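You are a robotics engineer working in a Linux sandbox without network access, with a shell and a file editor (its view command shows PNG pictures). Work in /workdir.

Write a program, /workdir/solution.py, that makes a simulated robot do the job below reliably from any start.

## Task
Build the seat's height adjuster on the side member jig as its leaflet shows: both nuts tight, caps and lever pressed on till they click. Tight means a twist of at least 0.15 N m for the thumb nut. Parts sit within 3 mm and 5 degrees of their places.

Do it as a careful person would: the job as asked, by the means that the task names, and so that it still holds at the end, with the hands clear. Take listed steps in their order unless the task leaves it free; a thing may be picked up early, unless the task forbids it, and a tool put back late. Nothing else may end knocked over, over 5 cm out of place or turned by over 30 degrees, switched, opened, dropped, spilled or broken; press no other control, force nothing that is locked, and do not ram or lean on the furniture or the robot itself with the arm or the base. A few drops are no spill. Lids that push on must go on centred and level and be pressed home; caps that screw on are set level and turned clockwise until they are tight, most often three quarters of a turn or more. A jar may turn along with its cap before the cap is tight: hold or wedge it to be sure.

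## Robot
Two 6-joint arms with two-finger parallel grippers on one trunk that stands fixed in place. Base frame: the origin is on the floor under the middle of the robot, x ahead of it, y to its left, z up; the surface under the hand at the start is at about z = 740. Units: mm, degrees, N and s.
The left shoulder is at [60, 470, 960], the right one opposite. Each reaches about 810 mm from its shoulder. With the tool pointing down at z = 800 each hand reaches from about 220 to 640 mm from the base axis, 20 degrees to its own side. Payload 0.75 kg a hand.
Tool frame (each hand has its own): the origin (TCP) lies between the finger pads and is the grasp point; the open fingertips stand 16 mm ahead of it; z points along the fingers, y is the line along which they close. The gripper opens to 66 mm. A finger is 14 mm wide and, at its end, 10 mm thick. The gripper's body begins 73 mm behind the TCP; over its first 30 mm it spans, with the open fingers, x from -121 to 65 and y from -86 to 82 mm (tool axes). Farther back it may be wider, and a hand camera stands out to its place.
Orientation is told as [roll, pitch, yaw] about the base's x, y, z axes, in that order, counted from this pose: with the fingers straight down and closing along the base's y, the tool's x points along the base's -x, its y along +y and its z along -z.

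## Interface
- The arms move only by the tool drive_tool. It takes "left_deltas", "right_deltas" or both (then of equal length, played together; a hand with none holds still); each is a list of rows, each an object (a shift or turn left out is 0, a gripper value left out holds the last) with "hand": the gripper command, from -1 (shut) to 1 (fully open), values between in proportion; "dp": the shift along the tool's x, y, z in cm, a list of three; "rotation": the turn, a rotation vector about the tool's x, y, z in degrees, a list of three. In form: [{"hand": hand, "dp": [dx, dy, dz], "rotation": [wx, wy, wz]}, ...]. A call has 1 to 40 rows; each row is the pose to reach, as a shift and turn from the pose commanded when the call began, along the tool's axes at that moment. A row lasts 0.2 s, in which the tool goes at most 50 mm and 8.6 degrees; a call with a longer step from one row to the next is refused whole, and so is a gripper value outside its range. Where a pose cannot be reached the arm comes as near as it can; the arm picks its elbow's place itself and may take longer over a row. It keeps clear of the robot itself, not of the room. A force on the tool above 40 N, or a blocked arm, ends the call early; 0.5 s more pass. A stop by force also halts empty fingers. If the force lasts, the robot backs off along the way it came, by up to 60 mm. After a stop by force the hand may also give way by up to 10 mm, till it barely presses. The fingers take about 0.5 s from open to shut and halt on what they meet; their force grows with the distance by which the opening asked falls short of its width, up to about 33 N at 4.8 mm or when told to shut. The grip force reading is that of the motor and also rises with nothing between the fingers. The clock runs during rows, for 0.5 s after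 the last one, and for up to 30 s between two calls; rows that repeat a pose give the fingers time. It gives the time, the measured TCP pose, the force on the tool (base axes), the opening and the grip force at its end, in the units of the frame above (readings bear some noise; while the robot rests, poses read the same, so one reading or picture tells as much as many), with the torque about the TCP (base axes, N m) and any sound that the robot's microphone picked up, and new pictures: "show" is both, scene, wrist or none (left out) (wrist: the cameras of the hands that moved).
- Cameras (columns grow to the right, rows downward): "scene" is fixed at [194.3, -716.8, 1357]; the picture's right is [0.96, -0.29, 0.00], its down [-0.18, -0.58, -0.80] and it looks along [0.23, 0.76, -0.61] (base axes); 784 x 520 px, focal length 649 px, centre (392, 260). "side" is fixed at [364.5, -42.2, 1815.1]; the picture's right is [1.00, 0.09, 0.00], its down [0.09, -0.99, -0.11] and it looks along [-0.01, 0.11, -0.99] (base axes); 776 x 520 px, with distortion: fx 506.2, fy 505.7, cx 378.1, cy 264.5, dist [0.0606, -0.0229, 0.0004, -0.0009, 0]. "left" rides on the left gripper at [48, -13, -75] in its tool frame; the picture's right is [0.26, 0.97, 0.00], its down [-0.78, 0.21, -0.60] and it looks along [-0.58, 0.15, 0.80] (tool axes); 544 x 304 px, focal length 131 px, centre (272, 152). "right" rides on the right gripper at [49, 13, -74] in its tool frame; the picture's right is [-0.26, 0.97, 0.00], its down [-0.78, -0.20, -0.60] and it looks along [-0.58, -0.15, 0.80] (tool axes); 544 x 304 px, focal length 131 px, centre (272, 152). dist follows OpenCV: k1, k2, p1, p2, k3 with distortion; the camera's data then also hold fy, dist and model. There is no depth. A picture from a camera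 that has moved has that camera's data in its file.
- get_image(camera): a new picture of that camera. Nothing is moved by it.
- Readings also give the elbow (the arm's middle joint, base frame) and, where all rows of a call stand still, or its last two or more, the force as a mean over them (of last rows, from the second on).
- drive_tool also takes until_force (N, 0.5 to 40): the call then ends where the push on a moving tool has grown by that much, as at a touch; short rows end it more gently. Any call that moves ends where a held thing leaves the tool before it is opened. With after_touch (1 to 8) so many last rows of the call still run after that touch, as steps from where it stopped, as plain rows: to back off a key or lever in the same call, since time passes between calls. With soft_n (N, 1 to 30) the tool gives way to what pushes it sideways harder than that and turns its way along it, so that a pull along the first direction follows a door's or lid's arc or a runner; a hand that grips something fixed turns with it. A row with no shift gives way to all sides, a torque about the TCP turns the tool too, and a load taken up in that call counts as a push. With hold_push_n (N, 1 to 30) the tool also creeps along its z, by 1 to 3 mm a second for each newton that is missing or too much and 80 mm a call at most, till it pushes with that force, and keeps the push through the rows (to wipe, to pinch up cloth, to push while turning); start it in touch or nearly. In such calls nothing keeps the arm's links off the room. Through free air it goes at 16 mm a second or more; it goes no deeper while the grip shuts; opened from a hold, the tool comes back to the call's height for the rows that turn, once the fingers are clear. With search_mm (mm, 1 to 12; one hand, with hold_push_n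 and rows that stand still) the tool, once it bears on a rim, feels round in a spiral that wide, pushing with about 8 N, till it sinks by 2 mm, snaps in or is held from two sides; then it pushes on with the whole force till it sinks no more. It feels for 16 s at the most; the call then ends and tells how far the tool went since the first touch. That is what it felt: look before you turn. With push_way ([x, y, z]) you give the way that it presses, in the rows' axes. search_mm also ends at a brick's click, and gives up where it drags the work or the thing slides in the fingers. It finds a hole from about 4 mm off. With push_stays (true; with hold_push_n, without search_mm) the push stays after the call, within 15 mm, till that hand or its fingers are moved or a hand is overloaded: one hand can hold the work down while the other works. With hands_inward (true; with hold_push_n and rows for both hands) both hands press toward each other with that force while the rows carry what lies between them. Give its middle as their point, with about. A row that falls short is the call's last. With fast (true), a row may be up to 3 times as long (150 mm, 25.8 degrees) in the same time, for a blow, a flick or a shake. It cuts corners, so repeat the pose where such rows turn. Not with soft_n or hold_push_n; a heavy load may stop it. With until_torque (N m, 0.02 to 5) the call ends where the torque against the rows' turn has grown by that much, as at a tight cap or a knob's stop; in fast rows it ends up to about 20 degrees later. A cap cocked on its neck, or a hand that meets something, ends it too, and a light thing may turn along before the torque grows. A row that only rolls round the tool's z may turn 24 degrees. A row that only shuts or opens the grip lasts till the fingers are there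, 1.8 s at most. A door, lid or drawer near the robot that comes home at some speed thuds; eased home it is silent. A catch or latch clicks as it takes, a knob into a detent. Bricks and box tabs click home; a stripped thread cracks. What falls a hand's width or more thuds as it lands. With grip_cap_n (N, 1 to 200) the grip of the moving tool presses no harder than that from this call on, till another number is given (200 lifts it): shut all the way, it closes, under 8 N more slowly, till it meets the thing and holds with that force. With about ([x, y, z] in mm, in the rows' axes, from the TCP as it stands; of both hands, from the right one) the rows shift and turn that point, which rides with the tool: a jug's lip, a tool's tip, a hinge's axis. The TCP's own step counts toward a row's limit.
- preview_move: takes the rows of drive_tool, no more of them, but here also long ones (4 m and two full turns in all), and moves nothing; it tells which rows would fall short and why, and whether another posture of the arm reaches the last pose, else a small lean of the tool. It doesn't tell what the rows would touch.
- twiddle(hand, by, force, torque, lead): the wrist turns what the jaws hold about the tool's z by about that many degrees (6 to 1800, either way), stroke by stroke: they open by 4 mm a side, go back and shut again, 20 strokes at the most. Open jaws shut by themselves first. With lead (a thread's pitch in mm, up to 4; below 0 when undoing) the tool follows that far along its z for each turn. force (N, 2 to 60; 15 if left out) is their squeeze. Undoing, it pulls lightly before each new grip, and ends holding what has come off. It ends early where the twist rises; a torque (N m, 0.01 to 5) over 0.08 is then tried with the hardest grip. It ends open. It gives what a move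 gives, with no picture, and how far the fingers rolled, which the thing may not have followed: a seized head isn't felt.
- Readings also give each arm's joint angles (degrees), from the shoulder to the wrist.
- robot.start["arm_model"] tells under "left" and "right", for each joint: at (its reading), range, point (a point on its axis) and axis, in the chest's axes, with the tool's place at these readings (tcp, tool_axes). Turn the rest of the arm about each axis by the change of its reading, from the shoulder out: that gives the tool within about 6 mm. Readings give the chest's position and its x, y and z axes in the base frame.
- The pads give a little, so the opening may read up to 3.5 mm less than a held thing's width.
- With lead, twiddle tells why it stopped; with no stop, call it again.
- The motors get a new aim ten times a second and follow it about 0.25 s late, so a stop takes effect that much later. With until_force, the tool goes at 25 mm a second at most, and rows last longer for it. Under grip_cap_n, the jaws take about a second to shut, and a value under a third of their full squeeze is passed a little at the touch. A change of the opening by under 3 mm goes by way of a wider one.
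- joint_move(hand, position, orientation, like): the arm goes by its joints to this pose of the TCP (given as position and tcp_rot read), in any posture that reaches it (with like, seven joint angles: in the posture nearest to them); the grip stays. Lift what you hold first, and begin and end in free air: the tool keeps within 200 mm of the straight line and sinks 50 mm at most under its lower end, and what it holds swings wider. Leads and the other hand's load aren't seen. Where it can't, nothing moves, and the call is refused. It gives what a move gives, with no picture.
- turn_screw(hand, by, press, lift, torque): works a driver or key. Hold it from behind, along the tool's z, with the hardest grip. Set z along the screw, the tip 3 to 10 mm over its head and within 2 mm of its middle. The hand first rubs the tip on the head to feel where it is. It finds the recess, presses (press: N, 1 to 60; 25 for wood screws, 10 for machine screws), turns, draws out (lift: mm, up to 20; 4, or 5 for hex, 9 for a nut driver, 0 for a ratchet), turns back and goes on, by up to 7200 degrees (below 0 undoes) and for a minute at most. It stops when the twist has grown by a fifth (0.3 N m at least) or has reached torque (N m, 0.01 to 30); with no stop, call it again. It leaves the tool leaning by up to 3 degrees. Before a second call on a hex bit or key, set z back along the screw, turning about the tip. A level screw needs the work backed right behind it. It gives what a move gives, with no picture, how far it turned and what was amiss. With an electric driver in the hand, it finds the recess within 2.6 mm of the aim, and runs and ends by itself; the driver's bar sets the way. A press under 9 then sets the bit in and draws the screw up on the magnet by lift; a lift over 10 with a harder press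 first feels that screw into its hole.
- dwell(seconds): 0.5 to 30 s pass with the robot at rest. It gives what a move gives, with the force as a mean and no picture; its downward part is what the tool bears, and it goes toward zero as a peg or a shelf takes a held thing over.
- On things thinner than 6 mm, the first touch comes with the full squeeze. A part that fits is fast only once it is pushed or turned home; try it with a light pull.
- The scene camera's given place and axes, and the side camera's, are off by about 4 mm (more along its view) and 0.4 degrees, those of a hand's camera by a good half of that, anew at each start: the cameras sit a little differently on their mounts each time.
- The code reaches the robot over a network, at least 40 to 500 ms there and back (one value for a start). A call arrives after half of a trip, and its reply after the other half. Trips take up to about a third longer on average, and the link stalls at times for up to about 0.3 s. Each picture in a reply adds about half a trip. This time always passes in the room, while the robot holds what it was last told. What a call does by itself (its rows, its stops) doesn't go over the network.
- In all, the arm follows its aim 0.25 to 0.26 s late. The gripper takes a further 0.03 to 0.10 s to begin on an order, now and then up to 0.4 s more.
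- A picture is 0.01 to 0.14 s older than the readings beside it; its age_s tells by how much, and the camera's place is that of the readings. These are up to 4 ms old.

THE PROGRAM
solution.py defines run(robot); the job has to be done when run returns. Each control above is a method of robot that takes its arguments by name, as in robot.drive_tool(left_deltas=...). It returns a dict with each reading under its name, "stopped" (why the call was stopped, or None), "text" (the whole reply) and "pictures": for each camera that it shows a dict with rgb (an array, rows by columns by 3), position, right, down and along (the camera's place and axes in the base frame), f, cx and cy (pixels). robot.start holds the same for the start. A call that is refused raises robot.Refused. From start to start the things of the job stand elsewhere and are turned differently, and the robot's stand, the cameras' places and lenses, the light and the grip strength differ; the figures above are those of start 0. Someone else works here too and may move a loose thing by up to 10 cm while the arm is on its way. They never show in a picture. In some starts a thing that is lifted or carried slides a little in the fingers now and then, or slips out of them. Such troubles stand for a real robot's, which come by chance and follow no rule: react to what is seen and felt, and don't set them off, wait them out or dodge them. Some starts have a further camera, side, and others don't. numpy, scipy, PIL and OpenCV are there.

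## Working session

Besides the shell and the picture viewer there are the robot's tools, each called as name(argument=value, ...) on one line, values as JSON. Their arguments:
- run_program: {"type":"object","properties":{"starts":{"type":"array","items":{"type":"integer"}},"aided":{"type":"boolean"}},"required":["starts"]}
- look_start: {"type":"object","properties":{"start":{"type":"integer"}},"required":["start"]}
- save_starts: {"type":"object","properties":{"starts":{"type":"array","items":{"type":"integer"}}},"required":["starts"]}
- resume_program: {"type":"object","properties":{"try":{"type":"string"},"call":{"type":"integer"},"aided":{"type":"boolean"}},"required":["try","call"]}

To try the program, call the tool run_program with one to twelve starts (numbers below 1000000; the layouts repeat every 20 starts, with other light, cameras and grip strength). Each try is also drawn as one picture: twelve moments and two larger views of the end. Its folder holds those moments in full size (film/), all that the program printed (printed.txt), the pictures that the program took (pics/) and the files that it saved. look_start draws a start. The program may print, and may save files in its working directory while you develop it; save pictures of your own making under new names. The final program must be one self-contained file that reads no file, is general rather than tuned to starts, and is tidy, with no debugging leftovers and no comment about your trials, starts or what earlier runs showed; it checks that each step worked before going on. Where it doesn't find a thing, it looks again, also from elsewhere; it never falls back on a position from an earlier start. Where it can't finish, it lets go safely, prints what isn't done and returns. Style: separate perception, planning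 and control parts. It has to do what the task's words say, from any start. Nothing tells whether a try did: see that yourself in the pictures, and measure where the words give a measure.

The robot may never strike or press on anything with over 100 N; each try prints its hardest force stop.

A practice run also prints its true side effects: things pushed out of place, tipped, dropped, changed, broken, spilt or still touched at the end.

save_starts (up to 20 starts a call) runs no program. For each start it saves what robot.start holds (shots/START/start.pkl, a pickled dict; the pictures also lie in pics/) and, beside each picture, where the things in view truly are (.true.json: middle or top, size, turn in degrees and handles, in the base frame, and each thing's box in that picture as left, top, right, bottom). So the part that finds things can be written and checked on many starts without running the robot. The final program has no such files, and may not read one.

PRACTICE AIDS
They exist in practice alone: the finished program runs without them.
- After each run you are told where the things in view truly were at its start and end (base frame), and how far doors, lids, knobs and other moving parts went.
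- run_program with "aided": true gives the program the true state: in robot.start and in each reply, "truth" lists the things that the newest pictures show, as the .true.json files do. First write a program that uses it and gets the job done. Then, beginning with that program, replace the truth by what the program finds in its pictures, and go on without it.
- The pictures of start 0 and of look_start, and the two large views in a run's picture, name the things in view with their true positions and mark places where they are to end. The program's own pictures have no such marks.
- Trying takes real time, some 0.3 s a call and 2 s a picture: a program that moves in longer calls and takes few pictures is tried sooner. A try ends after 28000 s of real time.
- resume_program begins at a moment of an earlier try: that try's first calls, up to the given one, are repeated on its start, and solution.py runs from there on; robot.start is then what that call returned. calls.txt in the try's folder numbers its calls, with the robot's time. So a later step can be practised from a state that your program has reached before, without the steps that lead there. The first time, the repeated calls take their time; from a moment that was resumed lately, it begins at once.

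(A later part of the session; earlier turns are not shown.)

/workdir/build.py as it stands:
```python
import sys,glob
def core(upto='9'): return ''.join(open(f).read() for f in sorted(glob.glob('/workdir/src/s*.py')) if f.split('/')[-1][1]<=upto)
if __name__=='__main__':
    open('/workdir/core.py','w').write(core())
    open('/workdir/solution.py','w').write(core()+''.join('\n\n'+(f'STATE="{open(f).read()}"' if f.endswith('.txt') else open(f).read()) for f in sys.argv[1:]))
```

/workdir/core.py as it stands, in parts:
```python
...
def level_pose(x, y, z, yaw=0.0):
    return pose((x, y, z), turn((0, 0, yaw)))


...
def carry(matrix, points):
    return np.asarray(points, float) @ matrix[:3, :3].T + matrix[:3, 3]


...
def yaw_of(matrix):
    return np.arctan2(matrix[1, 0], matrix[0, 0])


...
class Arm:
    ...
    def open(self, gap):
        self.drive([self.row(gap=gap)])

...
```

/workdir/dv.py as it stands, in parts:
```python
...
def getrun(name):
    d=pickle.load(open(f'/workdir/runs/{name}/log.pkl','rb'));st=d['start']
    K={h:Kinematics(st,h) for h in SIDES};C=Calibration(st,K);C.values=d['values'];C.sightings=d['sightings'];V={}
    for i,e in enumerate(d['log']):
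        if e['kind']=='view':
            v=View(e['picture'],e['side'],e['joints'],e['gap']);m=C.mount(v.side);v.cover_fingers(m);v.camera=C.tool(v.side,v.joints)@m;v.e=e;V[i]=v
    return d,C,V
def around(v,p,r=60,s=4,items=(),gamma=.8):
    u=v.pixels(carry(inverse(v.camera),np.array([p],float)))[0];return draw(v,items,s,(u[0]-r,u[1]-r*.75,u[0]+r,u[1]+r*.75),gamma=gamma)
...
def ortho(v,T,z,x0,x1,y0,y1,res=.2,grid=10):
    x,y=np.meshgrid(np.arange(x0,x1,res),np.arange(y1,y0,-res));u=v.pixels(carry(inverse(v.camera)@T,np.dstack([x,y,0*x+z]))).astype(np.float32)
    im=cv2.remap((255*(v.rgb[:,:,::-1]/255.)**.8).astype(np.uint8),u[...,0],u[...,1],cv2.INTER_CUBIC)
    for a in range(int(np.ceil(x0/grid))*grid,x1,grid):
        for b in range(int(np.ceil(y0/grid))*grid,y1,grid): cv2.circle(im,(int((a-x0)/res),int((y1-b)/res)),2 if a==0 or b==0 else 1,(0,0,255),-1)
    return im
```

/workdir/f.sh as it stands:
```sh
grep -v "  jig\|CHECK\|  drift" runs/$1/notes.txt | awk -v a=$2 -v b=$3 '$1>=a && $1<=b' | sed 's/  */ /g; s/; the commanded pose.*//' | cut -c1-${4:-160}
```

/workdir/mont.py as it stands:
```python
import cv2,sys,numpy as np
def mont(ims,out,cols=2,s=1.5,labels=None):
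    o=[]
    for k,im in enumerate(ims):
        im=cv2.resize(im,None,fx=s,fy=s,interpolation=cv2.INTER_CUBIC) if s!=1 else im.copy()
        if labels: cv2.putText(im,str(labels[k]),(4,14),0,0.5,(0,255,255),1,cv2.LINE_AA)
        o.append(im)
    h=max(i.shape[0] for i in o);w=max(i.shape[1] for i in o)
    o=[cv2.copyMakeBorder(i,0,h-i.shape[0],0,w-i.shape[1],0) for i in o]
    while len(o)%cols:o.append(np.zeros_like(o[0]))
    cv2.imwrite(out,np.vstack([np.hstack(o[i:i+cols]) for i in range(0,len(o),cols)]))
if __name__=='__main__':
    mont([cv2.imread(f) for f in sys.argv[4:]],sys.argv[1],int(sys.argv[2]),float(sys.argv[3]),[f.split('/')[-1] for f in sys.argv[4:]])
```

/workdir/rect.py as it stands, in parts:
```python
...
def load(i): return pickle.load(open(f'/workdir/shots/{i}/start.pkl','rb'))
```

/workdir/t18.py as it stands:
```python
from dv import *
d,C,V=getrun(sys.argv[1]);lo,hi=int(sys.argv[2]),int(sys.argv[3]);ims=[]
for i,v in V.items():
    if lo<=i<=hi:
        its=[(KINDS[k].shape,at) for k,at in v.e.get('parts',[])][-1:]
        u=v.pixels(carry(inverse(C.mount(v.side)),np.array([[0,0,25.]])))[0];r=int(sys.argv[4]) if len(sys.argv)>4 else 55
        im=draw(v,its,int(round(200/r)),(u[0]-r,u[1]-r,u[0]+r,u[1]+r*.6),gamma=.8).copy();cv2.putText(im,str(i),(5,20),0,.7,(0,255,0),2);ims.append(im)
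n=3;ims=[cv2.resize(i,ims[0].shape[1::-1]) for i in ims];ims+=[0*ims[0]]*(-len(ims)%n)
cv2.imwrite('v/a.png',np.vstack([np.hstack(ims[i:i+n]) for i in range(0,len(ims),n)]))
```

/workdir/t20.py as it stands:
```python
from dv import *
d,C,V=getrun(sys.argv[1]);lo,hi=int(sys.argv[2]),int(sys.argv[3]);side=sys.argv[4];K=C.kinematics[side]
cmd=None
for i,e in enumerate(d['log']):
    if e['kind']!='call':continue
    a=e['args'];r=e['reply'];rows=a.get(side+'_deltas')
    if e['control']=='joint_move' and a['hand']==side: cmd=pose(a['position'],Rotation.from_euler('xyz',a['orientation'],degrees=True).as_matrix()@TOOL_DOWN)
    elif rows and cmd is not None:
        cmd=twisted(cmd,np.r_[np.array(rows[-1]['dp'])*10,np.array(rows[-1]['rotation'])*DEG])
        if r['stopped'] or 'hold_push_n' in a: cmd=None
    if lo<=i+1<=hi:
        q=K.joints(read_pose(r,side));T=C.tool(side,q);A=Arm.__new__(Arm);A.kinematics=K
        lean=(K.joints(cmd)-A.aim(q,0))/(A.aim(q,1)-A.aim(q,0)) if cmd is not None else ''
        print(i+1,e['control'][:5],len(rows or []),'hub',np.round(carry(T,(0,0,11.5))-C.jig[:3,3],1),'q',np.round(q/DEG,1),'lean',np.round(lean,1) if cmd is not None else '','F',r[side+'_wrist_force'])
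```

```bash
cd /workdir; cat t30.py; python3 t30.py 2>&1 | tail -30; grep -h "toothed link.*cost" runs/02[4-9]*/notes.txt -H | cut -c6-120
```

```text
from dv import *
import glob,os
for n in sorted(glob.glob('runs/0[12]*')):
    if not os.path.exists(n+'/log.pkl'): continue
    try: d=pickle.load(open(n+'/log.pkl','rb'))
    except Exception: continue
    L=d['log'];prev=None
    for i,e in enumerate(L):
        if e['kind']!='call':continue
        r=e['reply']
        if r.get('stopped') and 'left the tool' in r['stopped']:
            side='left' if 'left_deltas' in e['args'] else 'right'
            if r[side+'_finger_gap']<prev[side+'_finger_gap']-3:
                rows=e['args'][side+'_deltas'];k=int(r['stopped'].split('row ')[1].split()[0]);T=read_pose(prev,side)
                P=np.array([T[:3,:3]@np.array(x['dp'])*10 for x in rows])
                print(n[5:],i+1,side,'gap',prev[side+'_finger_gap'],'->',r[side+'_finger_gap'],'row',k,'/',len(rows),'from',T[:3,3].round(),'to',read_pose(r,side)[:3,3].round(),'dt %.1f'%(r['t']-prev['t']),r.get('heard'))
                print('     z',P[:k,2].round(),'xy',np.hypot(*P[:k,:2].T).round())
        prev=r
021_start16 103 left gap 7.2 -> 0.1 row 9 / 38 from [483.  12. 818.] to [489.  16. 818.] dt 3.4 None
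     z [0. 0. 0. 0. 0. 0. 0. 0. 0.] xy [0. 0. 0. 0. 0. 0. 0. 0. 0.]
021_start16 142 right gap 17.2 -> 0.0 row 3 / 16 from [400.   7. 806.] to [394.  16. 806.] dt 1.6 None
     z [0. 0. 0.] xy [0. 0. 0.]
023_start205 398 left gap 18.6 -> 0.1 row 11 / 13 from [305.  37. 783.] to [374.  74. 845.] dt 3.5 None
     z [34. 44. 57. 78. 90. 87. 87. 70. 70. 70. 57.] xy [ 10.  10.   9.   8.   8.  18.  42.  73.  98. 112. 111.]
024_start315 256 right gap 20.3 -> 0.3 row 9 / 22 from [ 310. -134.  762.] to [ 320. -125.  850.] dt 2.8 None
     z [ 24.  35.  54.  90. 109.  94.  94.  94.  94.] xy [ 5.  6.  6.  5.  4. 10. 20. 33. 50.]
024_start318 429 right gap 21.8 -> 0.1 row 14 / 14 from [411.   5. 828.] to [407.  11. 836.] dt 3.8 None
     z [0. 0. 0. 0. 0. 0. 0. 0. 0. 0. 0. 0. 0. 0.] xy [0. 0. 0. 0. 0. 0. 0. 0. 0. 0. 0. 0. 0. 0.]
025_start324 113 right gap 36.2 -> 0.0 row 13 / 26 from [ 572. -108.  767.] to [ 532. -178.  832.] dt 3.5 None
     z [34. 41. 41. 43. 47. 52. 54. 58. 67. 77. 85. 89. 89.] xy [ 6.  7.  7.  6. 19. 33. 40. 46. 56. 69. 79. 84. 90.]
025_start326 281 left gap 20.5 -> 0.0 row 8 / 17 from [306.  -9. 788.] to [336.   4. 814.] dt 2.6 thud, thud
     z [38. 49. 49. 48. 44. 37. 54. 64.] xy [10. 10. 10. 12. 26. 34. 43. 56.]
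025_start336 362 right gap 19.7 -> 0.0 row 4 / 21 from [487.   4. 816.] to [490.  -2. 837.] dt 1.9 None
     z [31. 45. 45. 40.] xy [3. 3. 3. 3.]
028_start315 226 right gap 20.0 -> 0.0 row 12 / 12 from [ 335. -196.  761.] to [ 328. -286.  821.] dt 4.3 None
     z [27. 42. 42. 42. 48. 54. 57. 62. 72. 78. 59. 59.] xy [ 7. 10. 10.  9. 27. 47. 57. 66. 81. 90. 92. 92.]
028_start321 261 right gap 19.9 -> 0.3 row 12 / 12 from [ 469. -240.  760.] to [ 417. -313.  820.] dt 4.2 None
     z [32. 45. 45. 45. 51. 56. 59. 65. 75. 80. 58. 58.] xy [ 8.  8.  8.  8. 27. 47. 57. 65. 81. 90. 93. 93.]
029_start310 122 left gap 35.7 -> 0.3 row 12 / 29 from [523.  16. 771.] to [497. -28. 808.] dt 3.6 None
     z [29. 36. 36. 44. 47. 51. 55. 58. 60. 63. 67. 75.] xy [ 3.  3.  3. 11. 19. 29. 40. 47. 52. 56. 63. 74.]
029_start313 428 right gap 20.9 -> 0.0 row 11 / 25 from [ 561. -177.  760.] to [ 504. -107.  800.] dt 3.2 None
     z [35. 51. 51. 49. 51. 52. 53. 55. 58. 63. 66.] xy [  6.   8.   8.  16.  29.  39.  55.  78. 104. 127. 143.]
029_start315 171 left gap 35.9 -> 0.0 row 13 / 29 from [453. -41. 795.] to [511.  -7. 832.] dt 4.1 None
     z [22. 44. 56. 56. 53. 55. 58. 59. 62. 67. 69. 69. 69.] xy [ 6. 13. 13. 13.  8. 13. 25. 31. 39. 52. 60. 66. 78.]
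029_start319 118 left gap 35.9 -> 0.0 row 12 / 30 from [548.  52. 767.] to [524.   8. 801.] dt 3.5 None
     z [33. 40. 40. 49. 57. 61. 63. 64. 67. 70. 73. 76.] xy [ 5.  5.  5. 15. 26. 31. 36. 42. 51. 63. 75. 86.]
029_start321 282 right gap 7.5 -> 0.2 row 6 / 22 from [450.  82. 818.] to [446.  72. 822.] dt 2.6 None
     z [28. 46. 65. 75. 75. 70.] xy [ 4.  3.  3.  3.  3. 14.]
024_start300/notes.txt:72 toothed link left cost 2.23 tilt 12.0 False
024_start302/notes.txt:79 toothed link left cost 2.19 tilt 12.0 False
024_start303/notes.txt:124 toothed link left cost 11.94 tilt 30.0 True
024_start303/notes.txt:137 toothed link right cost 1.03 tilt 9.0 False
024_start314/notes.txt:73 toothed link left cost 7.05 tilt 30.0 False
024_start315/notes.txt:90 toothed link left cost 8.06 tilt 30.0 False
024_start318/notes.txt:74 toothed link left cost 7.37 tilt 30.0 False
025_start302/notes.txt:109 toothed link left cost 2.19 tilt 12.0 False [536.25  92.88 752.13]
025_start302/notes.txt:139 toothed link right cost 0.36 tilt 3.0 False [353.85 -17.53 770.26]
025_start314/notes.txt:125 toothed link left cost 7.05 tilt 30.0 False [614.65  85.88 751.98]
025_start315/notes.txt:92 toothed link left cost 8.05 tilt 30.0 False [599.3   38.79 751.92]
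025_start318/notes.txt:86 toothed link left cost 7.35 tilt 30.0 False [609.07  74.73 752.01]
025_start321/notes.txt:72 toothed link left cost 3.69 tilt 18.0 False [617.48 132.67 752.18]
025_start321/notes.txt:99 toothed link left cost 2.82 tilt 15.0 False [406.13  32.93 772.29]
025_start324/notes.txt:91 toothed link right cost 6.46 tilt 24.0 False [ 587.27 -162.2   752.1 ]
025_start324/notes.txt:118 toothed link right cost 1.76 tilt 0.0 False [ 513.32 -220.03  751.99]
025_start326/notes.txt:80 toothed link left cost 2.55 tilt 15.0 False [558.08  87.61 752.11]
025_start327/notes.txt:83 toothed link left cost 2.42 tilt 15.0 False [599.35 161.02 751.87]
025_start327/notes.txt:111 toothed link left cost 2.08 tilt 9.0 False [403.02  33.62 771.82]
025_start327/notes.txt:131 toothed link left cost 2.17 tilt 12.0 False [403.19  33.46 772.29]
025_start331/notes.txt:79 toothed link left cost 2.12 tilt 12.0 False [586.75 160.9  752.04]
025_start331/notes.txt:107 toothed link left cost 2.82 tilt 12.0 False [401.71  30.07 771.62]
025_start336/notes.txt:88 toothed link left cost 6.84 tilt 30.0 False [593.44  90.43 752.3 ]
025_start336/notes.txt:115 toothed link right cost 0.27 tilt 3.0 False [400.12 -69.73 773.22]
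029_start305/notes.txt:81 toothed link left cost 2.3 tilt 15.0 False [531.6   77.81 752.06]
029_start308/notes.txt:93 toothed link left cost 2.61 tilt 15.0 False [555.75 125.12 752.1 ]
029_start309/notes.txt:87 toothed link right cost 7.79 tilt 14.39 False [ 555.09 -107.42  752.02]
029_start310/notes.txt:107 toothed link left cost 8.38 tilt 35.0 False [539.93 -13.05 752.01]
029_start310/notes.txt:128 toothed link right cost 2.4 tilt 18.0 False [490.01 -58.95 752.37]
029_start312/notes.txt:87 toothed link right cost 12.66 tilt 33.83 False [534.48 -51.62 752.1 ]
029_start313/notes.txt:105 toothed link left cost 2.11 tilt 12.0 False [540.54 133.58 752.13]
029_start313/notes.txt:133 toothed link right cost 0.48 tilt 6.0 False [355.9  -16.6  773.86]
029_start315/notes.txt:113 toothed link left cost 8.07 tilt 30.0 False [599.54  38.93 751.93]
029_start317/notes.txt:118 toothed link right cost 10.09 tilt 14.96 False [ 565.69 -104.63  752.22]
029_start319/notes.txt:106 toothed link left cost 7.89 tilt 35.0 False [552.61  -1.19 752.26]
029_start319/notes.txt:123 toothed link right cost 7.31 tilt 18.42 False [513.27 -22.91 751.91]
029_start321/notes.txt:83 toothed link left cost 3.62 tilt 18.0 False [616.88 134.1  752.19]
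029_start331/notes.txt:85 toothed link left cost 2.15 tilt 12.0 False [588.38 159.79 752.17]
029_start331/notes.txt:117 toothed link left cost 2.75 tilt 12.0 False [403.68  31.08 771.17]
029_start336/notes.txt:89 toothed link left cost 6.83 tilt 30.0 False [593.4   90.83 752.4 ]
```

```bash
cd /workdir; sh f.sh 029_start313 415 470; python3 t18.py 029_start313 420 460 60
```

```text
417 track 416 thumb nut True 0.96 0.79 [ 0.04 -0.01 -0.11] [-0. 0. 0.] z -0.2 gap 65.5
419 track 418 thumb nut True 0.96 0.81 [-0.48 0.4 -1.58] [-0.01 -0.02 -0. ] z -1.78 gap 41.6
421 approach 0 [2.02 0.62 3.34] 2.11
423 approach 1 [-0.39 -1.57 -1.9 ] 1.62
425 approach 2 [0.52 0.81 0.21] 0.96
427 track 426 thumb nut True 1.0 0.54 [-0.52 0.18 -0.15] [-0.33 0.35 0. ] z -1.92 gap 20.9
427 route [ 564. -169. 26.] [ 546. -148. 31.] [465. -55. 43.] [442. -28. 64.] [401. 16. 82.] [364. 57. 85.]
428 TROUBLE the right arm was stopped: stopped in row 11 (right hand): the held thing left the tool
433 nut on the near stud right cost 4.48 tilt 12.0 False [ 559.49 -173.23 739.93]
435 track 434 thumb nut True 0.75 0.79 [-0.01 -0.83 -0.06] [ 0. -0.01 -0. ] z -0.13 gap 66.1
437 track 436 thumb nut True 0.65 0.81 [ 0.01 -0.27 -0.08] [ 0.02 -0. -0. ] z -0.21 gap 42.6
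439 approach 0 [0.57 0.98 1.05] 1.13
441 approach 1 [ 0.07 -0.48 -0.36] 0.48
442 TROUBLE the fingers missed the thumb nut 708.4
444 nut on the near stud right cost 4.47 tilt 12.0 False [ 559.49 -174.33 739.79]
446 track 445 thumb nut True 0.73 0.79 [ 0.46 -1.03 -0.02] [-0. 0.01 0. ] z -0.23 gap 65.9
448 track 447 thumb nut True 0.55 0.81 [-0.12 0.24 -0.27] [-0.02 -0. 0. ] z -0.5 gap 38.7
450 approach 0 [0.68 0.58 0.74] 0.9
451 TROUBLE the fingers missed the thumb nut 722.4
453 nut on the near stud right cost 4.47 tilt 12.0 False [ 559.83 -175.12 739.5 ]
455 track 454 thumb nut True 0.61 0.79 [-0.12 -1.35 -0.13] [ 0.02 -0.01 0. ] z -0.63 gap 65.9
457 track 456 thumb nut True 0.61 0.81 [0.13 0. 0.11] [-0. -0.03 0. ] z -0.52 gap 42.5
459 approach 0 [0.83 0.72 1.25] 1.1
461 approach 1 [ 0.52 -0.36 -0.16] 0.63
462 TROUBLE the fingers missed the thumb nut 737.2
464 nut on the near stud right cost 4.47 tilt 12.0 False [ 559.84 -176.46 739.48]
466 track 465 thumb nut True 0.66 0.78 [-0.37 0.66 -0.05] [ 0.01 -0.01 -0. ] z -0.57 gap 65.8
468 track 467 thumb nut True 0.57 0.8 [-0.12 -0.09 -0.69] [ 0.02 0.01 -0. ] z -1.25 gap 39.4
470 approach 0 [0.33 1.75 0.81] 1.78
```

View /workdir/v/a.png

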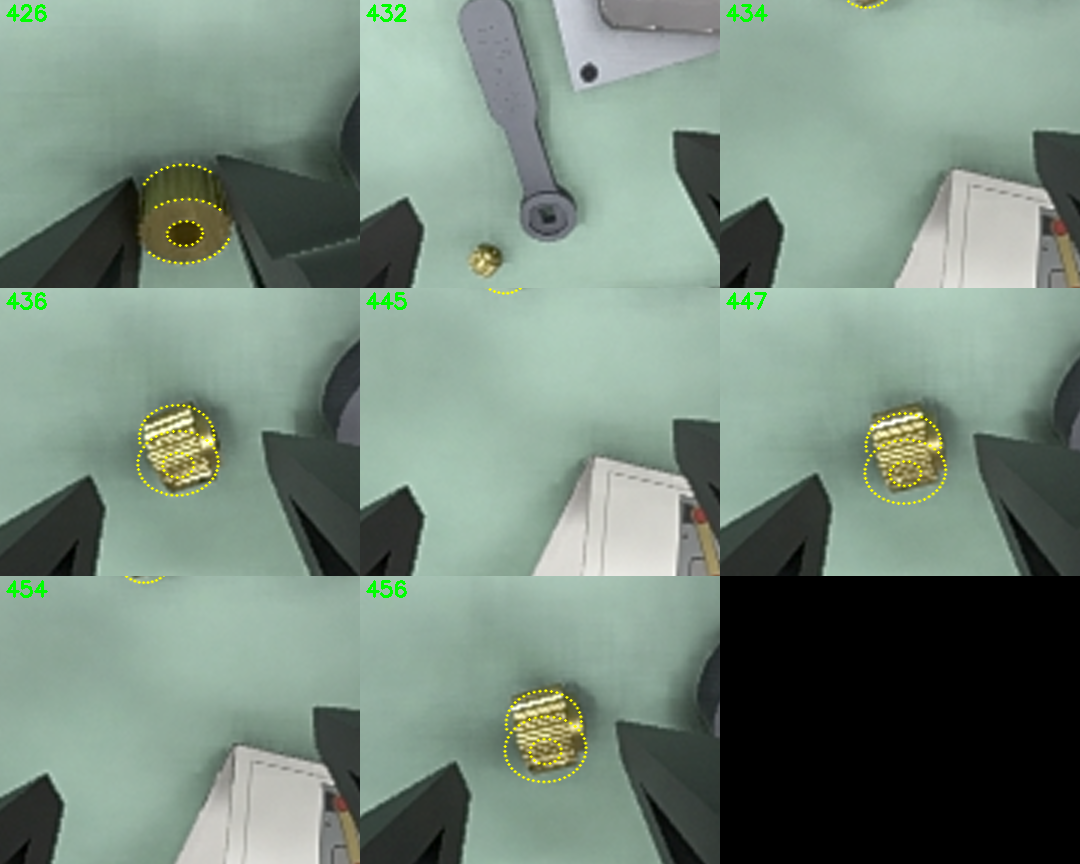

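```bash
cd /workdir; cat > t32.py <<'E'
from dv import *
ims=[]
for run,i0 in (('029_start310',108),('029_start315',114),('029_start321',84)):
    d,C,V=getrun(run)
    v=V[i0];k,at=v.e['parts'][-1];T=v.camera@at
    T=level_pose(*T[:3,3],yaw_of(T))
    ims.append(ortho(v,T,0,-110,110,-90,110,res=.5))
    later=[w for j,w in V.items() if j>i0+12 and w.gap>60 and np.linalg.norm(w.camera[:2,3]-T[:2,3])<130]
    ims.append(ortho(later[0],T,0,-110,110,-90,110,res=.5) if later else 0*ims[-1])
cv2.imwrite('v/a.png',np.vstack([np.hstack(ims[0::2]),np.hstack(ims[1::2])]))
d,C,V=getrun('029_start313');ims=[]
for i in (436,447,456,467,478,490):
    if i not in V: i=min(V,key=lambda j:abs(j-i))
    v=V[i];k,at=v.e['parts'][-1];p=carry(v.camera@at,(0,0,10));ims.append(cv2.resize(around(v,p,24,8),(400,300)))
cv2.imwrite('v/b.png',np.vstack([np.hstack(ims[:3]),np.hstack(ims[3:])]))
E
python3 t32.py; ls start0/pics shots/0/pics; python3 -c "
import json;d=json.load(open('shots/0/pics/'+[f for f in __import__('os').listdir('shots/0/pics') if 'side.true' in f or 'scene.true' in f][0]))
for t in (d if isinstance(d,list) else d.get('things',d)): print(t)" | cut -c1-220
```

```text
shots/0/pics:
000_left.json
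000_left.png
000_left.true.json
000_right.json
000_right.png
000_right.true.json
000_scene.json
000_scene.png
000_scene.true.json
000_side.json
000_side.png
000_side.true.json

start0/pics:
000_left.json
000_left.png
000_right.json
000_right.png
000_scene.json
000_scene.png
000_side.json
000_side.png
{'name': 'pivot bush', 'centre': [364.0, 300.0, 745.0], 'size': [24.0, 24.0, 10.0], 'yaw': 172.0, 'tilt': 0, 'foot_top_z': [740.0, 750.0], 'box': [386, 161, 397, 171]}
{'name': 'pivot bush', 'centre': [306.0, 288.0, 745.0], 'size': [24.0, 24.0, 10.0], 'yaw': -123.0, 'tilt': 0, 'foot_top_z': [740.0, 750.0], 'box': [359, 163, 371, 174]}
{'name': 'front link', 'centre': [505.0, 277.0, 755.0], 'size': [131.0, 32.0, 6.0], 'yaw': -79.0, 'tilt': 0, 'foot_top_z': [752.0, 758.0], 'box': [446, 150, 467, 210]}
{'name': 'toothed link', 'centre': [537.0, 100.0, 755.0], 'size': [152.0, 70.0, 6.0], 'yaw': -79.0, 'tilt': 0, 'foot_top_z': [752.0, 758.0], 'box': [445, 229, 486, 298]}
{'name': 'ratchet unit', 'centre': [524.0, -85.0, 760.0], 'size': [53.0, 94.0, 41.0], 'yaw': -94.0, 'tilt': 0, 'foot_top_z': [740.0, 781.0], 'box': [441, 338, 478, 365]}
{'name': 'retaining cap', 'centre': [277.0, 397.0, 747.0], 'size': [24.0, 24.0, 14.0], 'yaw': 39.0, 'tilt': 0, 'foot_top_z': [740.0, 754.0], 'box': [350, 112, 362, 125]}
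{'name': 'retaining cap', 'centre': [333.0, 370.0, 747.0], 'size': [24.0, 24.0, 14.0], 'yaw': -93.0, 'tilt': 0, 'foot_top_z': [740.0, 754.0], 'box': [375, 126, 386, 139]}
{'name': 'retaining cap', 'centre': [380.0, 247.0, 747.0], 'size': [24.0, 24.0, 14.0], 'yaw': 2.0, 'tilt': 0, 'foot_top_z': [740.0, 754.0], 'box': [391, 183, 402, 196]}
{'name': 'retaining cap', 'centre': [255.0, 311.0, 747.0], 'size': [24.0, 24.0, 14.0], 'yaw': -93.0, 'tilt': 0, 'foot_top_z': [740.0, 754.0], 'box': [337, 150, 348, 162]}
{'name': 'thumb nut', 'centre': [398.0, -147.0, 748.0], 'size': [22.0, 22.0, 16.0], 'yaw': -121.0, 'tilt': 0, 'foot_top_z': [740.0, 756.0], 'box': [384, 370, 395, 382]}
{'name': 'thumb nut', 'centre': [354.0, -314.0, 748.0], 'size': [22.0, 22.0, 16.0], 'yaw': 51.0, 'tilt': 0, 'foot_top_z': [740.0, 756.0], 'box': [355, 452, 367, 465]}
{'name': 'height lever', 'centre': [569.0, -170.0, 748.0], 'size': [147.0, 38.0, 16.0], 'yaw': -13.0, 'tilt': 0, 'foot_top_z': [740.0, 756.0], 'box': [437, 378, 507, 414]}
{'name': 'hub cap', 'centre': [317.0, -188.0, 747.0], 'size': [26.0, 26.0, 14.0], 'yaw': -75.0, 'tilt': 0, 'foot_top_z': [740.0, 754.0], 'box': [342, 385, 354, 399]}
{'name': 'link pad', 'centre': [523.0, 182.0, 746.0], 'size': [340.0, 90.0, 12.0], 'yaw': -79.0, 'tilt': 0, 'foot_top_z': [740.0, 752.0], 'box': [431, 147, 491, 306]}
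{'name': 'height adjuster leaflet', 'centre': [725.0, 135.0, 873.0], 'size': [420.0, 193.0, 265.0], 'yaw': -90.0, 'tilt': 0, 'foot_top_z': [740.0, 1005.0], 'box': [504, 110, 651, 369]}
```

View /workdir/v/a.png

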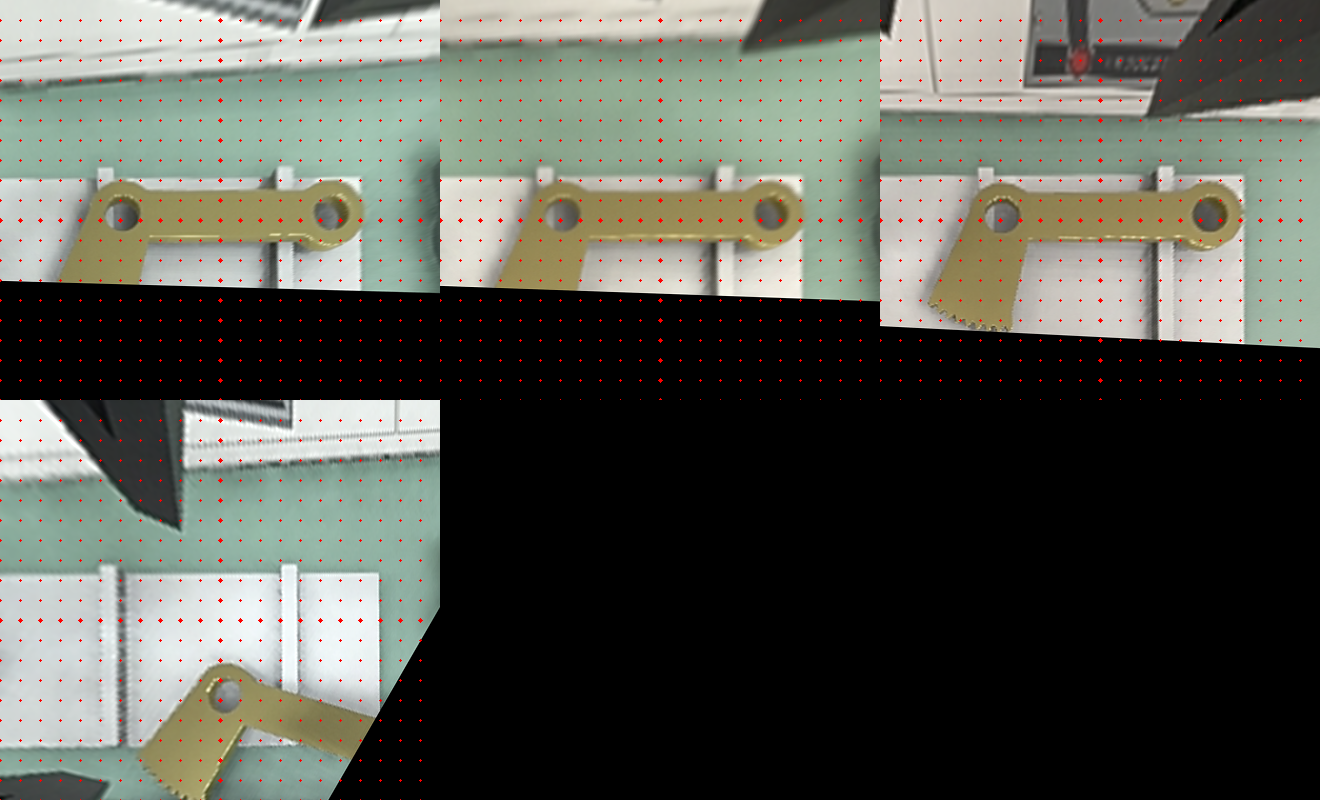

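View /workdir/v/b.png

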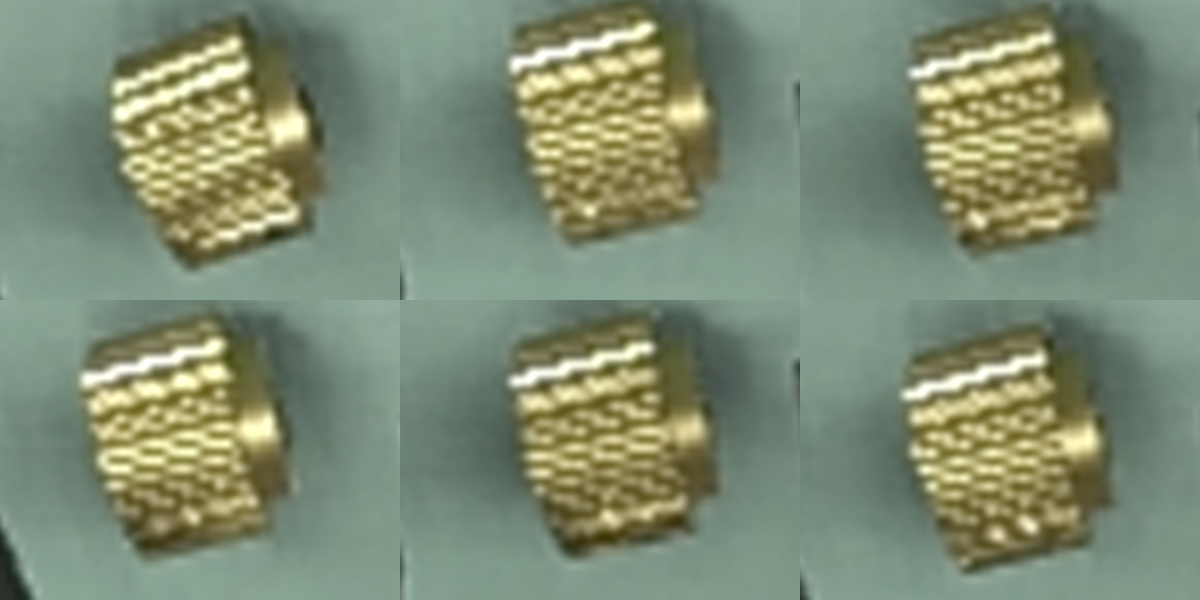

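```bash
cd /workdir; sh f.sh 029_start336 305 362 150; echo; sh f.sh 029_start305 262 385 130 | grep -v "approach"
```

```text
306 SEATED ratchet unit False 0.96 [ 0.56 -0. -0.61] [ 0.55 -0.39 -0.06] 0.57 513.8
306 nut on the far stud left cost 6.85 tilt 15.0 False [287.31 -53.82 739.93]
309 track 308 thumb nut True 0.89 0.79 [0.3 0.02 0.1 ] [-0. 0.01 -0. ] z 0.03 gap 66.4
311 track 310 thumb nut True 0.89 0.81 [ 0.01 -0.03 0.3 ] [-0.03 0.01 -0. ] z 0.33 gap 35.7
313 approach 0 [ 0.01 -1.36 1.15] 1.36
315 approach 1 [ 0.5 0.44 -0.23] 0.67
317 track 316 thumb nut True 0.95 0.52 [-0.36 -0.31 0.01] [-0.27 -0.22 0. ] z 0.34 gap 20.7
317 route [286. -55. 29.] [309. -52. 43.] [370. -41. 51.] [403. -31. 74.] [424. -23. 85.] [483. 3. 88.]
320 track 319 thumb nut True 0.94 0.5 [ 0.05 0.09 -0.16] [-0.02 1.12 0. ] z 68.86 gap 20.2
320 miss [-3.75 1.71 13.01 0.16 1.83 -0. ] held [ 3.8 -0.21 21.88]
322 approach 0 [ 0.27 -0.9 0.7 ] 0.94
324 approach 1 [ 0.88 -0.24 0.59] 0.91
326 approach 2 [ 0.8 -0.06 1.29] 0.81
328 approach 3 [-0.28 -1.02 0.47] 1.06
330 approach 4 [-0.16 0.62 0.12] 0.64
330 entry [ 0.16 -0.62 12.68]
332 in [ 0.5 -0.46 7.8 ] [-7.7 10.3 8.6]
332 down [ 0.5 -0.46 7.8 ] [-7.7 10.3 8.6] False
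332 span 572.88 level -3.43 slant 15.55 left 2044.8
336 TROUBLE the left arm was stopped: stopped in row 9 (left hand): the force on the tool passed its limit at 44 N (the readings are from after the st
341 SEATED nut on the far stud True 0.87 [ 0.69 -0.61 5.9 ] 0.3 567.0
343 SEATED nut on the far stud True 0.92 [ 0.69 -0.68 6.03] 0.79 568.6
343 nut on the far stud left cost 8.74 tilt 18.0 False [481.94 3.26 802.34]
345 track 344 thumb nut True 0.95 0.8 [ 0.08 -0.17 0.25] [0.33 0.47 0. ] z 62.58 gap 66.3
347 track 346 thumb nut True 0.91 0.81 [-0.03 0.03 0.46] [-0.16 0.12 0. ] z 63.05 gap 36.1
349 approach 0 [ 0.51 -1.07 1.07] 1.18
351 approach 1 [ 0.53 -0.38 1.04] 0.65
353 track 352 thumb nut True 0.95 0.56 [-0.3 -0.1 -0.18] [ 0.22 0.14 -0. ] z 62.87 gap 21.3
355 span 567.14 level -3.82 slant 17.09 left 1895.48
359 return 90.0 [-0.94 -0.46 7.46] [ 10.6 -14.1 -1.6]
361 twists [0.12] [ 11.7 -12.4 -0.3]

262 down [-0.46 -0.54 0.74] [0. 2.5 3.9] False
265 SEATED ratchet unit False 0.95 [-0.28 -0.77 -0.21] [-0.28 -0.59 0.07] 0.45 529.9
265 nut on the far stud left cost 1.49 tilt 6.0 False [243.3 -17.92 739.99]
268 track 267 thumb nut True 0.94 0.79 [ 0.03 0.31 -0.03] [-0. -0.01 -0. ] z -0.04 gap 66.1
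268 TROUBLE something has come in the way of the thumb nut 545.9
270 nut on the far stud left cost 2.13 tilt 8.0 False [243.33 -17.61 739.96]
272 track 271 thumb nut True 1.0 0.78 [ 0. 0.01 -0.1 ] [0.01 0. 0. ] z -0.17 gap 66.1
274 track 273 thumb nut True 1.0 0.79 [ 0.34 -0.15 0.56] [ 0. 0.01 -0. ] z 0.39 gap 35.9
282 track 281 thumb nut True 0.78 0.51 [-0.62 -0.14 -0.06] [ 0.1 -0.51 0. ] z 0.34 gap 20.8
282 route [242. -16. 95.] [250. -13. 92.] [317. 8. 48.] [360. 22. 80.] [430. 51. 85.]
285 track 284 thumb nut True 0.75 0.5 [-0.45 -0.01 -0.45] [-0.03 -0.56 0. ] z 74.0 gap 19.8
285 miss [ 1.12 0.08 17.54 0.1 -0.66 0. ] held [-0.85 -0.2 19.32]
287 entry [-0.05 0.62 12.7 ]
289 in [-0.14 -0.6 9.73] [-5. 5.2 13.6]
291 track 290 thumb nut True 0.9 0.49 [-0.33 -0.1 -0.37] [-0.38 0.04 0. ] z 71.76 gap 19.8
291 miss [-1.39 -0.52 15.66 -0.63 0.29 0. ] held [-0.59 -0.3 19.75]
297 entry [-0.37 -0.18 12.74]
299 in [ 0.31 -0.94 9.53] [ 2.1 -2.3 16.5]
301 track 300 thumb nut True 0.91 0.5 [-0.24 -0.01 -0.6 ] [ 0.21 -0.8 -0. ] z 70.2 gap 20.1
301 miss [-0.75 -0.06 14.21 0.01 -0.66 0. ] held [-0.45 -0.32 20.38]
305 entry [ 0.24 -1.06 13.2 ]
307 in [ 0.32 -1.09 9.41] [-3.8 4.7 12.7]
309 track 308 thumb nut True 0.81 0.5 [ 0.03 0.02 -0.38] [ 0.29 -0.46 -0. ] z 70.28 gap 20.0
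309 miss [-1.44 -0.11 14.29 -0.01 -0.35 -0. ] held [-0.55 -0.3 20.75]
313 entry [-0.05 0.95 14.3 ]
315 in [ 0.07 -1.23 9.21] [ 0.4 -0.6 12.8]
317 track 316 thumb nut True 0.87 0.5 [-0.67 0.1 -0.5 ] [ 0.69 -1.68 -0. ] z 73.46 gap 19.8
317 miss [-2.99 -2.23 17.71 0.13 -1.36 0. ] held [ 0.02 -0.2 21.38]
323 entry [-1.46 -0.65 13.88]
325 in [ 0.38 -0.95 10.79] [-1.2 4.3 17.7]
328 track 327 thumb nut True 0.91 0.51 [-0.35 0.09 -0.62] [ 0.37 -0.98 -0. ] z 72.51 gap 19.9
328 miss [-1.86 -0.51 16.61 -0.41 -0.27 -0. ] held [ 0.23 -0.1 22.06]
332 entry [ 0.91 -0. 13.64]
334 in [ 0.04 -1.33 10.09] [-4.9 5.5 16.6]
336 track 335 thumb nut True 1.0 0.51 [ 0.01 0.02 -0.59] [-0.12 0.06 0. ] z 71.62 gap 19.9
336 miss [-1.27 0.43 15.61 -0.11 0.05 0. ] held [ 0.08 -0.07 22.63]
342 entry [-0.14 -0.58 12.05]
344 in [ 0.44 -1.05 9.81] [ 2.1 -2. 16.2]
346 track 345 thumb nut True 0.94 0.5 [-0.26 0.06 -0.47] [ 0.08 -0.93 -0. ] z 71.3 gap 19.8
346 miss [-1.23 0.25 15.27 -0.06 -0.68 -0. ] held [ 0.23 -0.01 23.14]
350 entry [-0.03 -1.45 12.4 ]
352 in [ 0.02 -1.48 10.07] [-2.5 4.4 15.1]
354 track 353 thumb nut True 0.94 0.5 [ 0.17 0.09 -0.4 ] [ 0.07 -0.35 -0. ] z 69.95 gap 19.8
354 miss [-1.52 0.13 14.05 0.29 -0.52 0. ] held [-0.03 0.09 23.49]
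356 entry [ 0.19 2.41 12.63]
358 in [ 2.71 -0.43 12.16] [ 1.1 0.1 17.1]
360 TROUBLE the nut on the far stud would not go on 683.1
360 route [434. 53. 85.] [426. 82. 85.] [424. 90. 80.]
362 track 361 thumb nut True 0.94 0.5 [ 0.34 -0.13 -0.19] [ 0.37 -0.33 0. ] z 37.18 gap 20.0
368 SEATED nut on the far stud True 0.5 [0.83 0.5 0.38] 1.06 701.2
370 SEATED nut on the far stud True 0.43 [-0.04 0.18 -0.44] 1.51 704.5
370 nut on the far stud left cost 1.12 tilt 3.0 False [424.84 88.5 766. ]
372 track 371 thumb nut True 0.93 0.78 [-0.49 -0.09 0.08] [ 0. -0. -0.] z 26.08 gap 65.9
374 track 373 thumb nut True 0.9 0.8 [-0.08 -0.01 0.27] [-0.02 -0.01 -0. ] z 26.35 gap 35.8
378 track 377 thumb nut True 0.87 0.51 [-0.23 -0.24 0.18] [ 0.01 -0.4 0. ] z 26.53 gap 20.9
378 route [426. 87. 78.] [427. 80. 84.] [432. 52. 88.]
381 track 380 thumb nut True 0.98 0.5 [-0.28 0.01 -0.03] [-0.28 0.35 0. ] z 70.24 gap 20.0
381 miss [-1.61 0.13 13.88 -0.03 0.87 0. ] held [ 2.83 -0.22 22.22]
```

```bash
cd /workdir; sh f.sh 029_start305 272 284 130; sh f.sh 029_start305 381 392 130 | grep -v "approach"; python3 t18.py 029_start305 273 381 32; python3 t20.py 029_start336 330 340 left
```

```text
272 track 271 thumb nut True 1.0 0.78 [ 0. 0.01 -0.1 ] [0.01 0. 0. ] z -0.17 gap 66.1
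274 track 273 thumb nut True 1.0 0.79 [ 0.34 -0.15 0.56] [ 0. 0.01 -0. ] z 0.39 gap 35.9
276 approach 0 [-0.26 1.82 -1.59] 1.83
278 approach 1 [-0.33 -2.09 1.44] 2.11
280 approach 2 [ 0.49 -0.5 0.67] 0.7
282 track 281 thumb nut True 0.78 0.51 [-0.62 -0.14 -0.06] [ 0.1 -0.51 0. ] z 0.34 gap 20.8
282 route [242. -16. 95.] [250. -13. 92.] [317. 8. 48.] [360. 22. 80.] [430. 51. 85.]
381 track 380 thumb nut True 0.98 0.5 [-0.28 0.01 -0.03] [-0.28 0.35 0. ] z 70.24 gap 20.0
381 miss [-1.61 0.13 13.88 -0.03 0.87 0. ] held [ 2.83 -0.22 22.22]
391 entry [ 0.48 -0.33 11.56]
392 in [ 0.4 -0.35 7.28] [-1.1 -0.5 7.2]
392 down [ 0.4 -0.35 7.28] [-1.1 -0.5 7.2] False
392 span 548.42 level -2.9 slant 3.3 left 2044.8
330 joint 0 hub [67.1 -8.3 79.5] q [-47.3  66.4  35.4  -1.1  62.   -3.3] lean [-1.4  0.9  0.8  1.2 -1.2 -0.5] F [2.2, -3.2, 3.2]
331 joint 0 hub [67.5 -8.5 77. ] q [-47.2  66.6  35.5  -1.1  61.6  -3.2] lean [-1.5  1.1  1.5  1.2 -4.2 -0.7] F [3.0, -0.9, 10.2]
332 joint 0 hub [67.4 -8.1 74.6] q [-47.3  66.7  35.9  -1.   61.2  -3.4] lean [-1.3  1.3  1.3  0.  -2.4  0.2] F [-7.7, 10.3, 8.6]
333 drive 7 hub [65.6 -7.1 69.9] q [-47.4  66.9  36.3  -0.8  61.  145.9] lean [-0.6  1.2  0.1 -1.4 -1.3  3.8] F [-9.5, 10.5, 5.2]
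334 drive 1 hub [65.6 -7.1 70. ] q [-47.4  66.7  36.7  -0.8  60.6 146.4] lean [ 0.7 -0.8  1.4 -1.5 -2.3 -2.9] F [14.2, -16.8, 0.2]
335 drive 1 hub [65.6 -6.9 70. ] q [-47.4  66.6  36.9  -0.9  60.5 146.2] lean [ 0.6 -0.7  0.9 -1.4 -1.2 -1.5] F [11.7, -11.9, -2.6]
336 drive 14 hub [67.4 11.7 65.1] q [-46.3  66.3  37.8  -0.   62.9  13.4] lean  F [1.6, -0.9, 1.3]
337 drive 1 hub [70.6 13.3 66. ] q [-46.1  66.3  37.8   0.3  62.7  13.4] lean  F [3.1, -2.6, 5.9]
338 drive 6 hub [68.4 12.  93.2] q [-46.3  64.5  35.9  -0.1  66.5  13.8] lean  F [-0.6, -0.1, -5.6]
339 joint 0 hub [69.1 11.2 99.4] q [-46.3  64.1  35.6  -0.1  66.8  13.8] lean [ 0.9 -0.9 -1.4  1.6  2.5 -0.1] F [5.3, -6.2, -3.4]
340 drive 8 hub [43.6 18.4 97.6] q [-47.   74.7  14.1  -1.9  90.6  -0. ] lean [-1.1  1.1 -1.9 -1.3  2.4 -0.9] F [-13.3, 14.7, -0.3]
```

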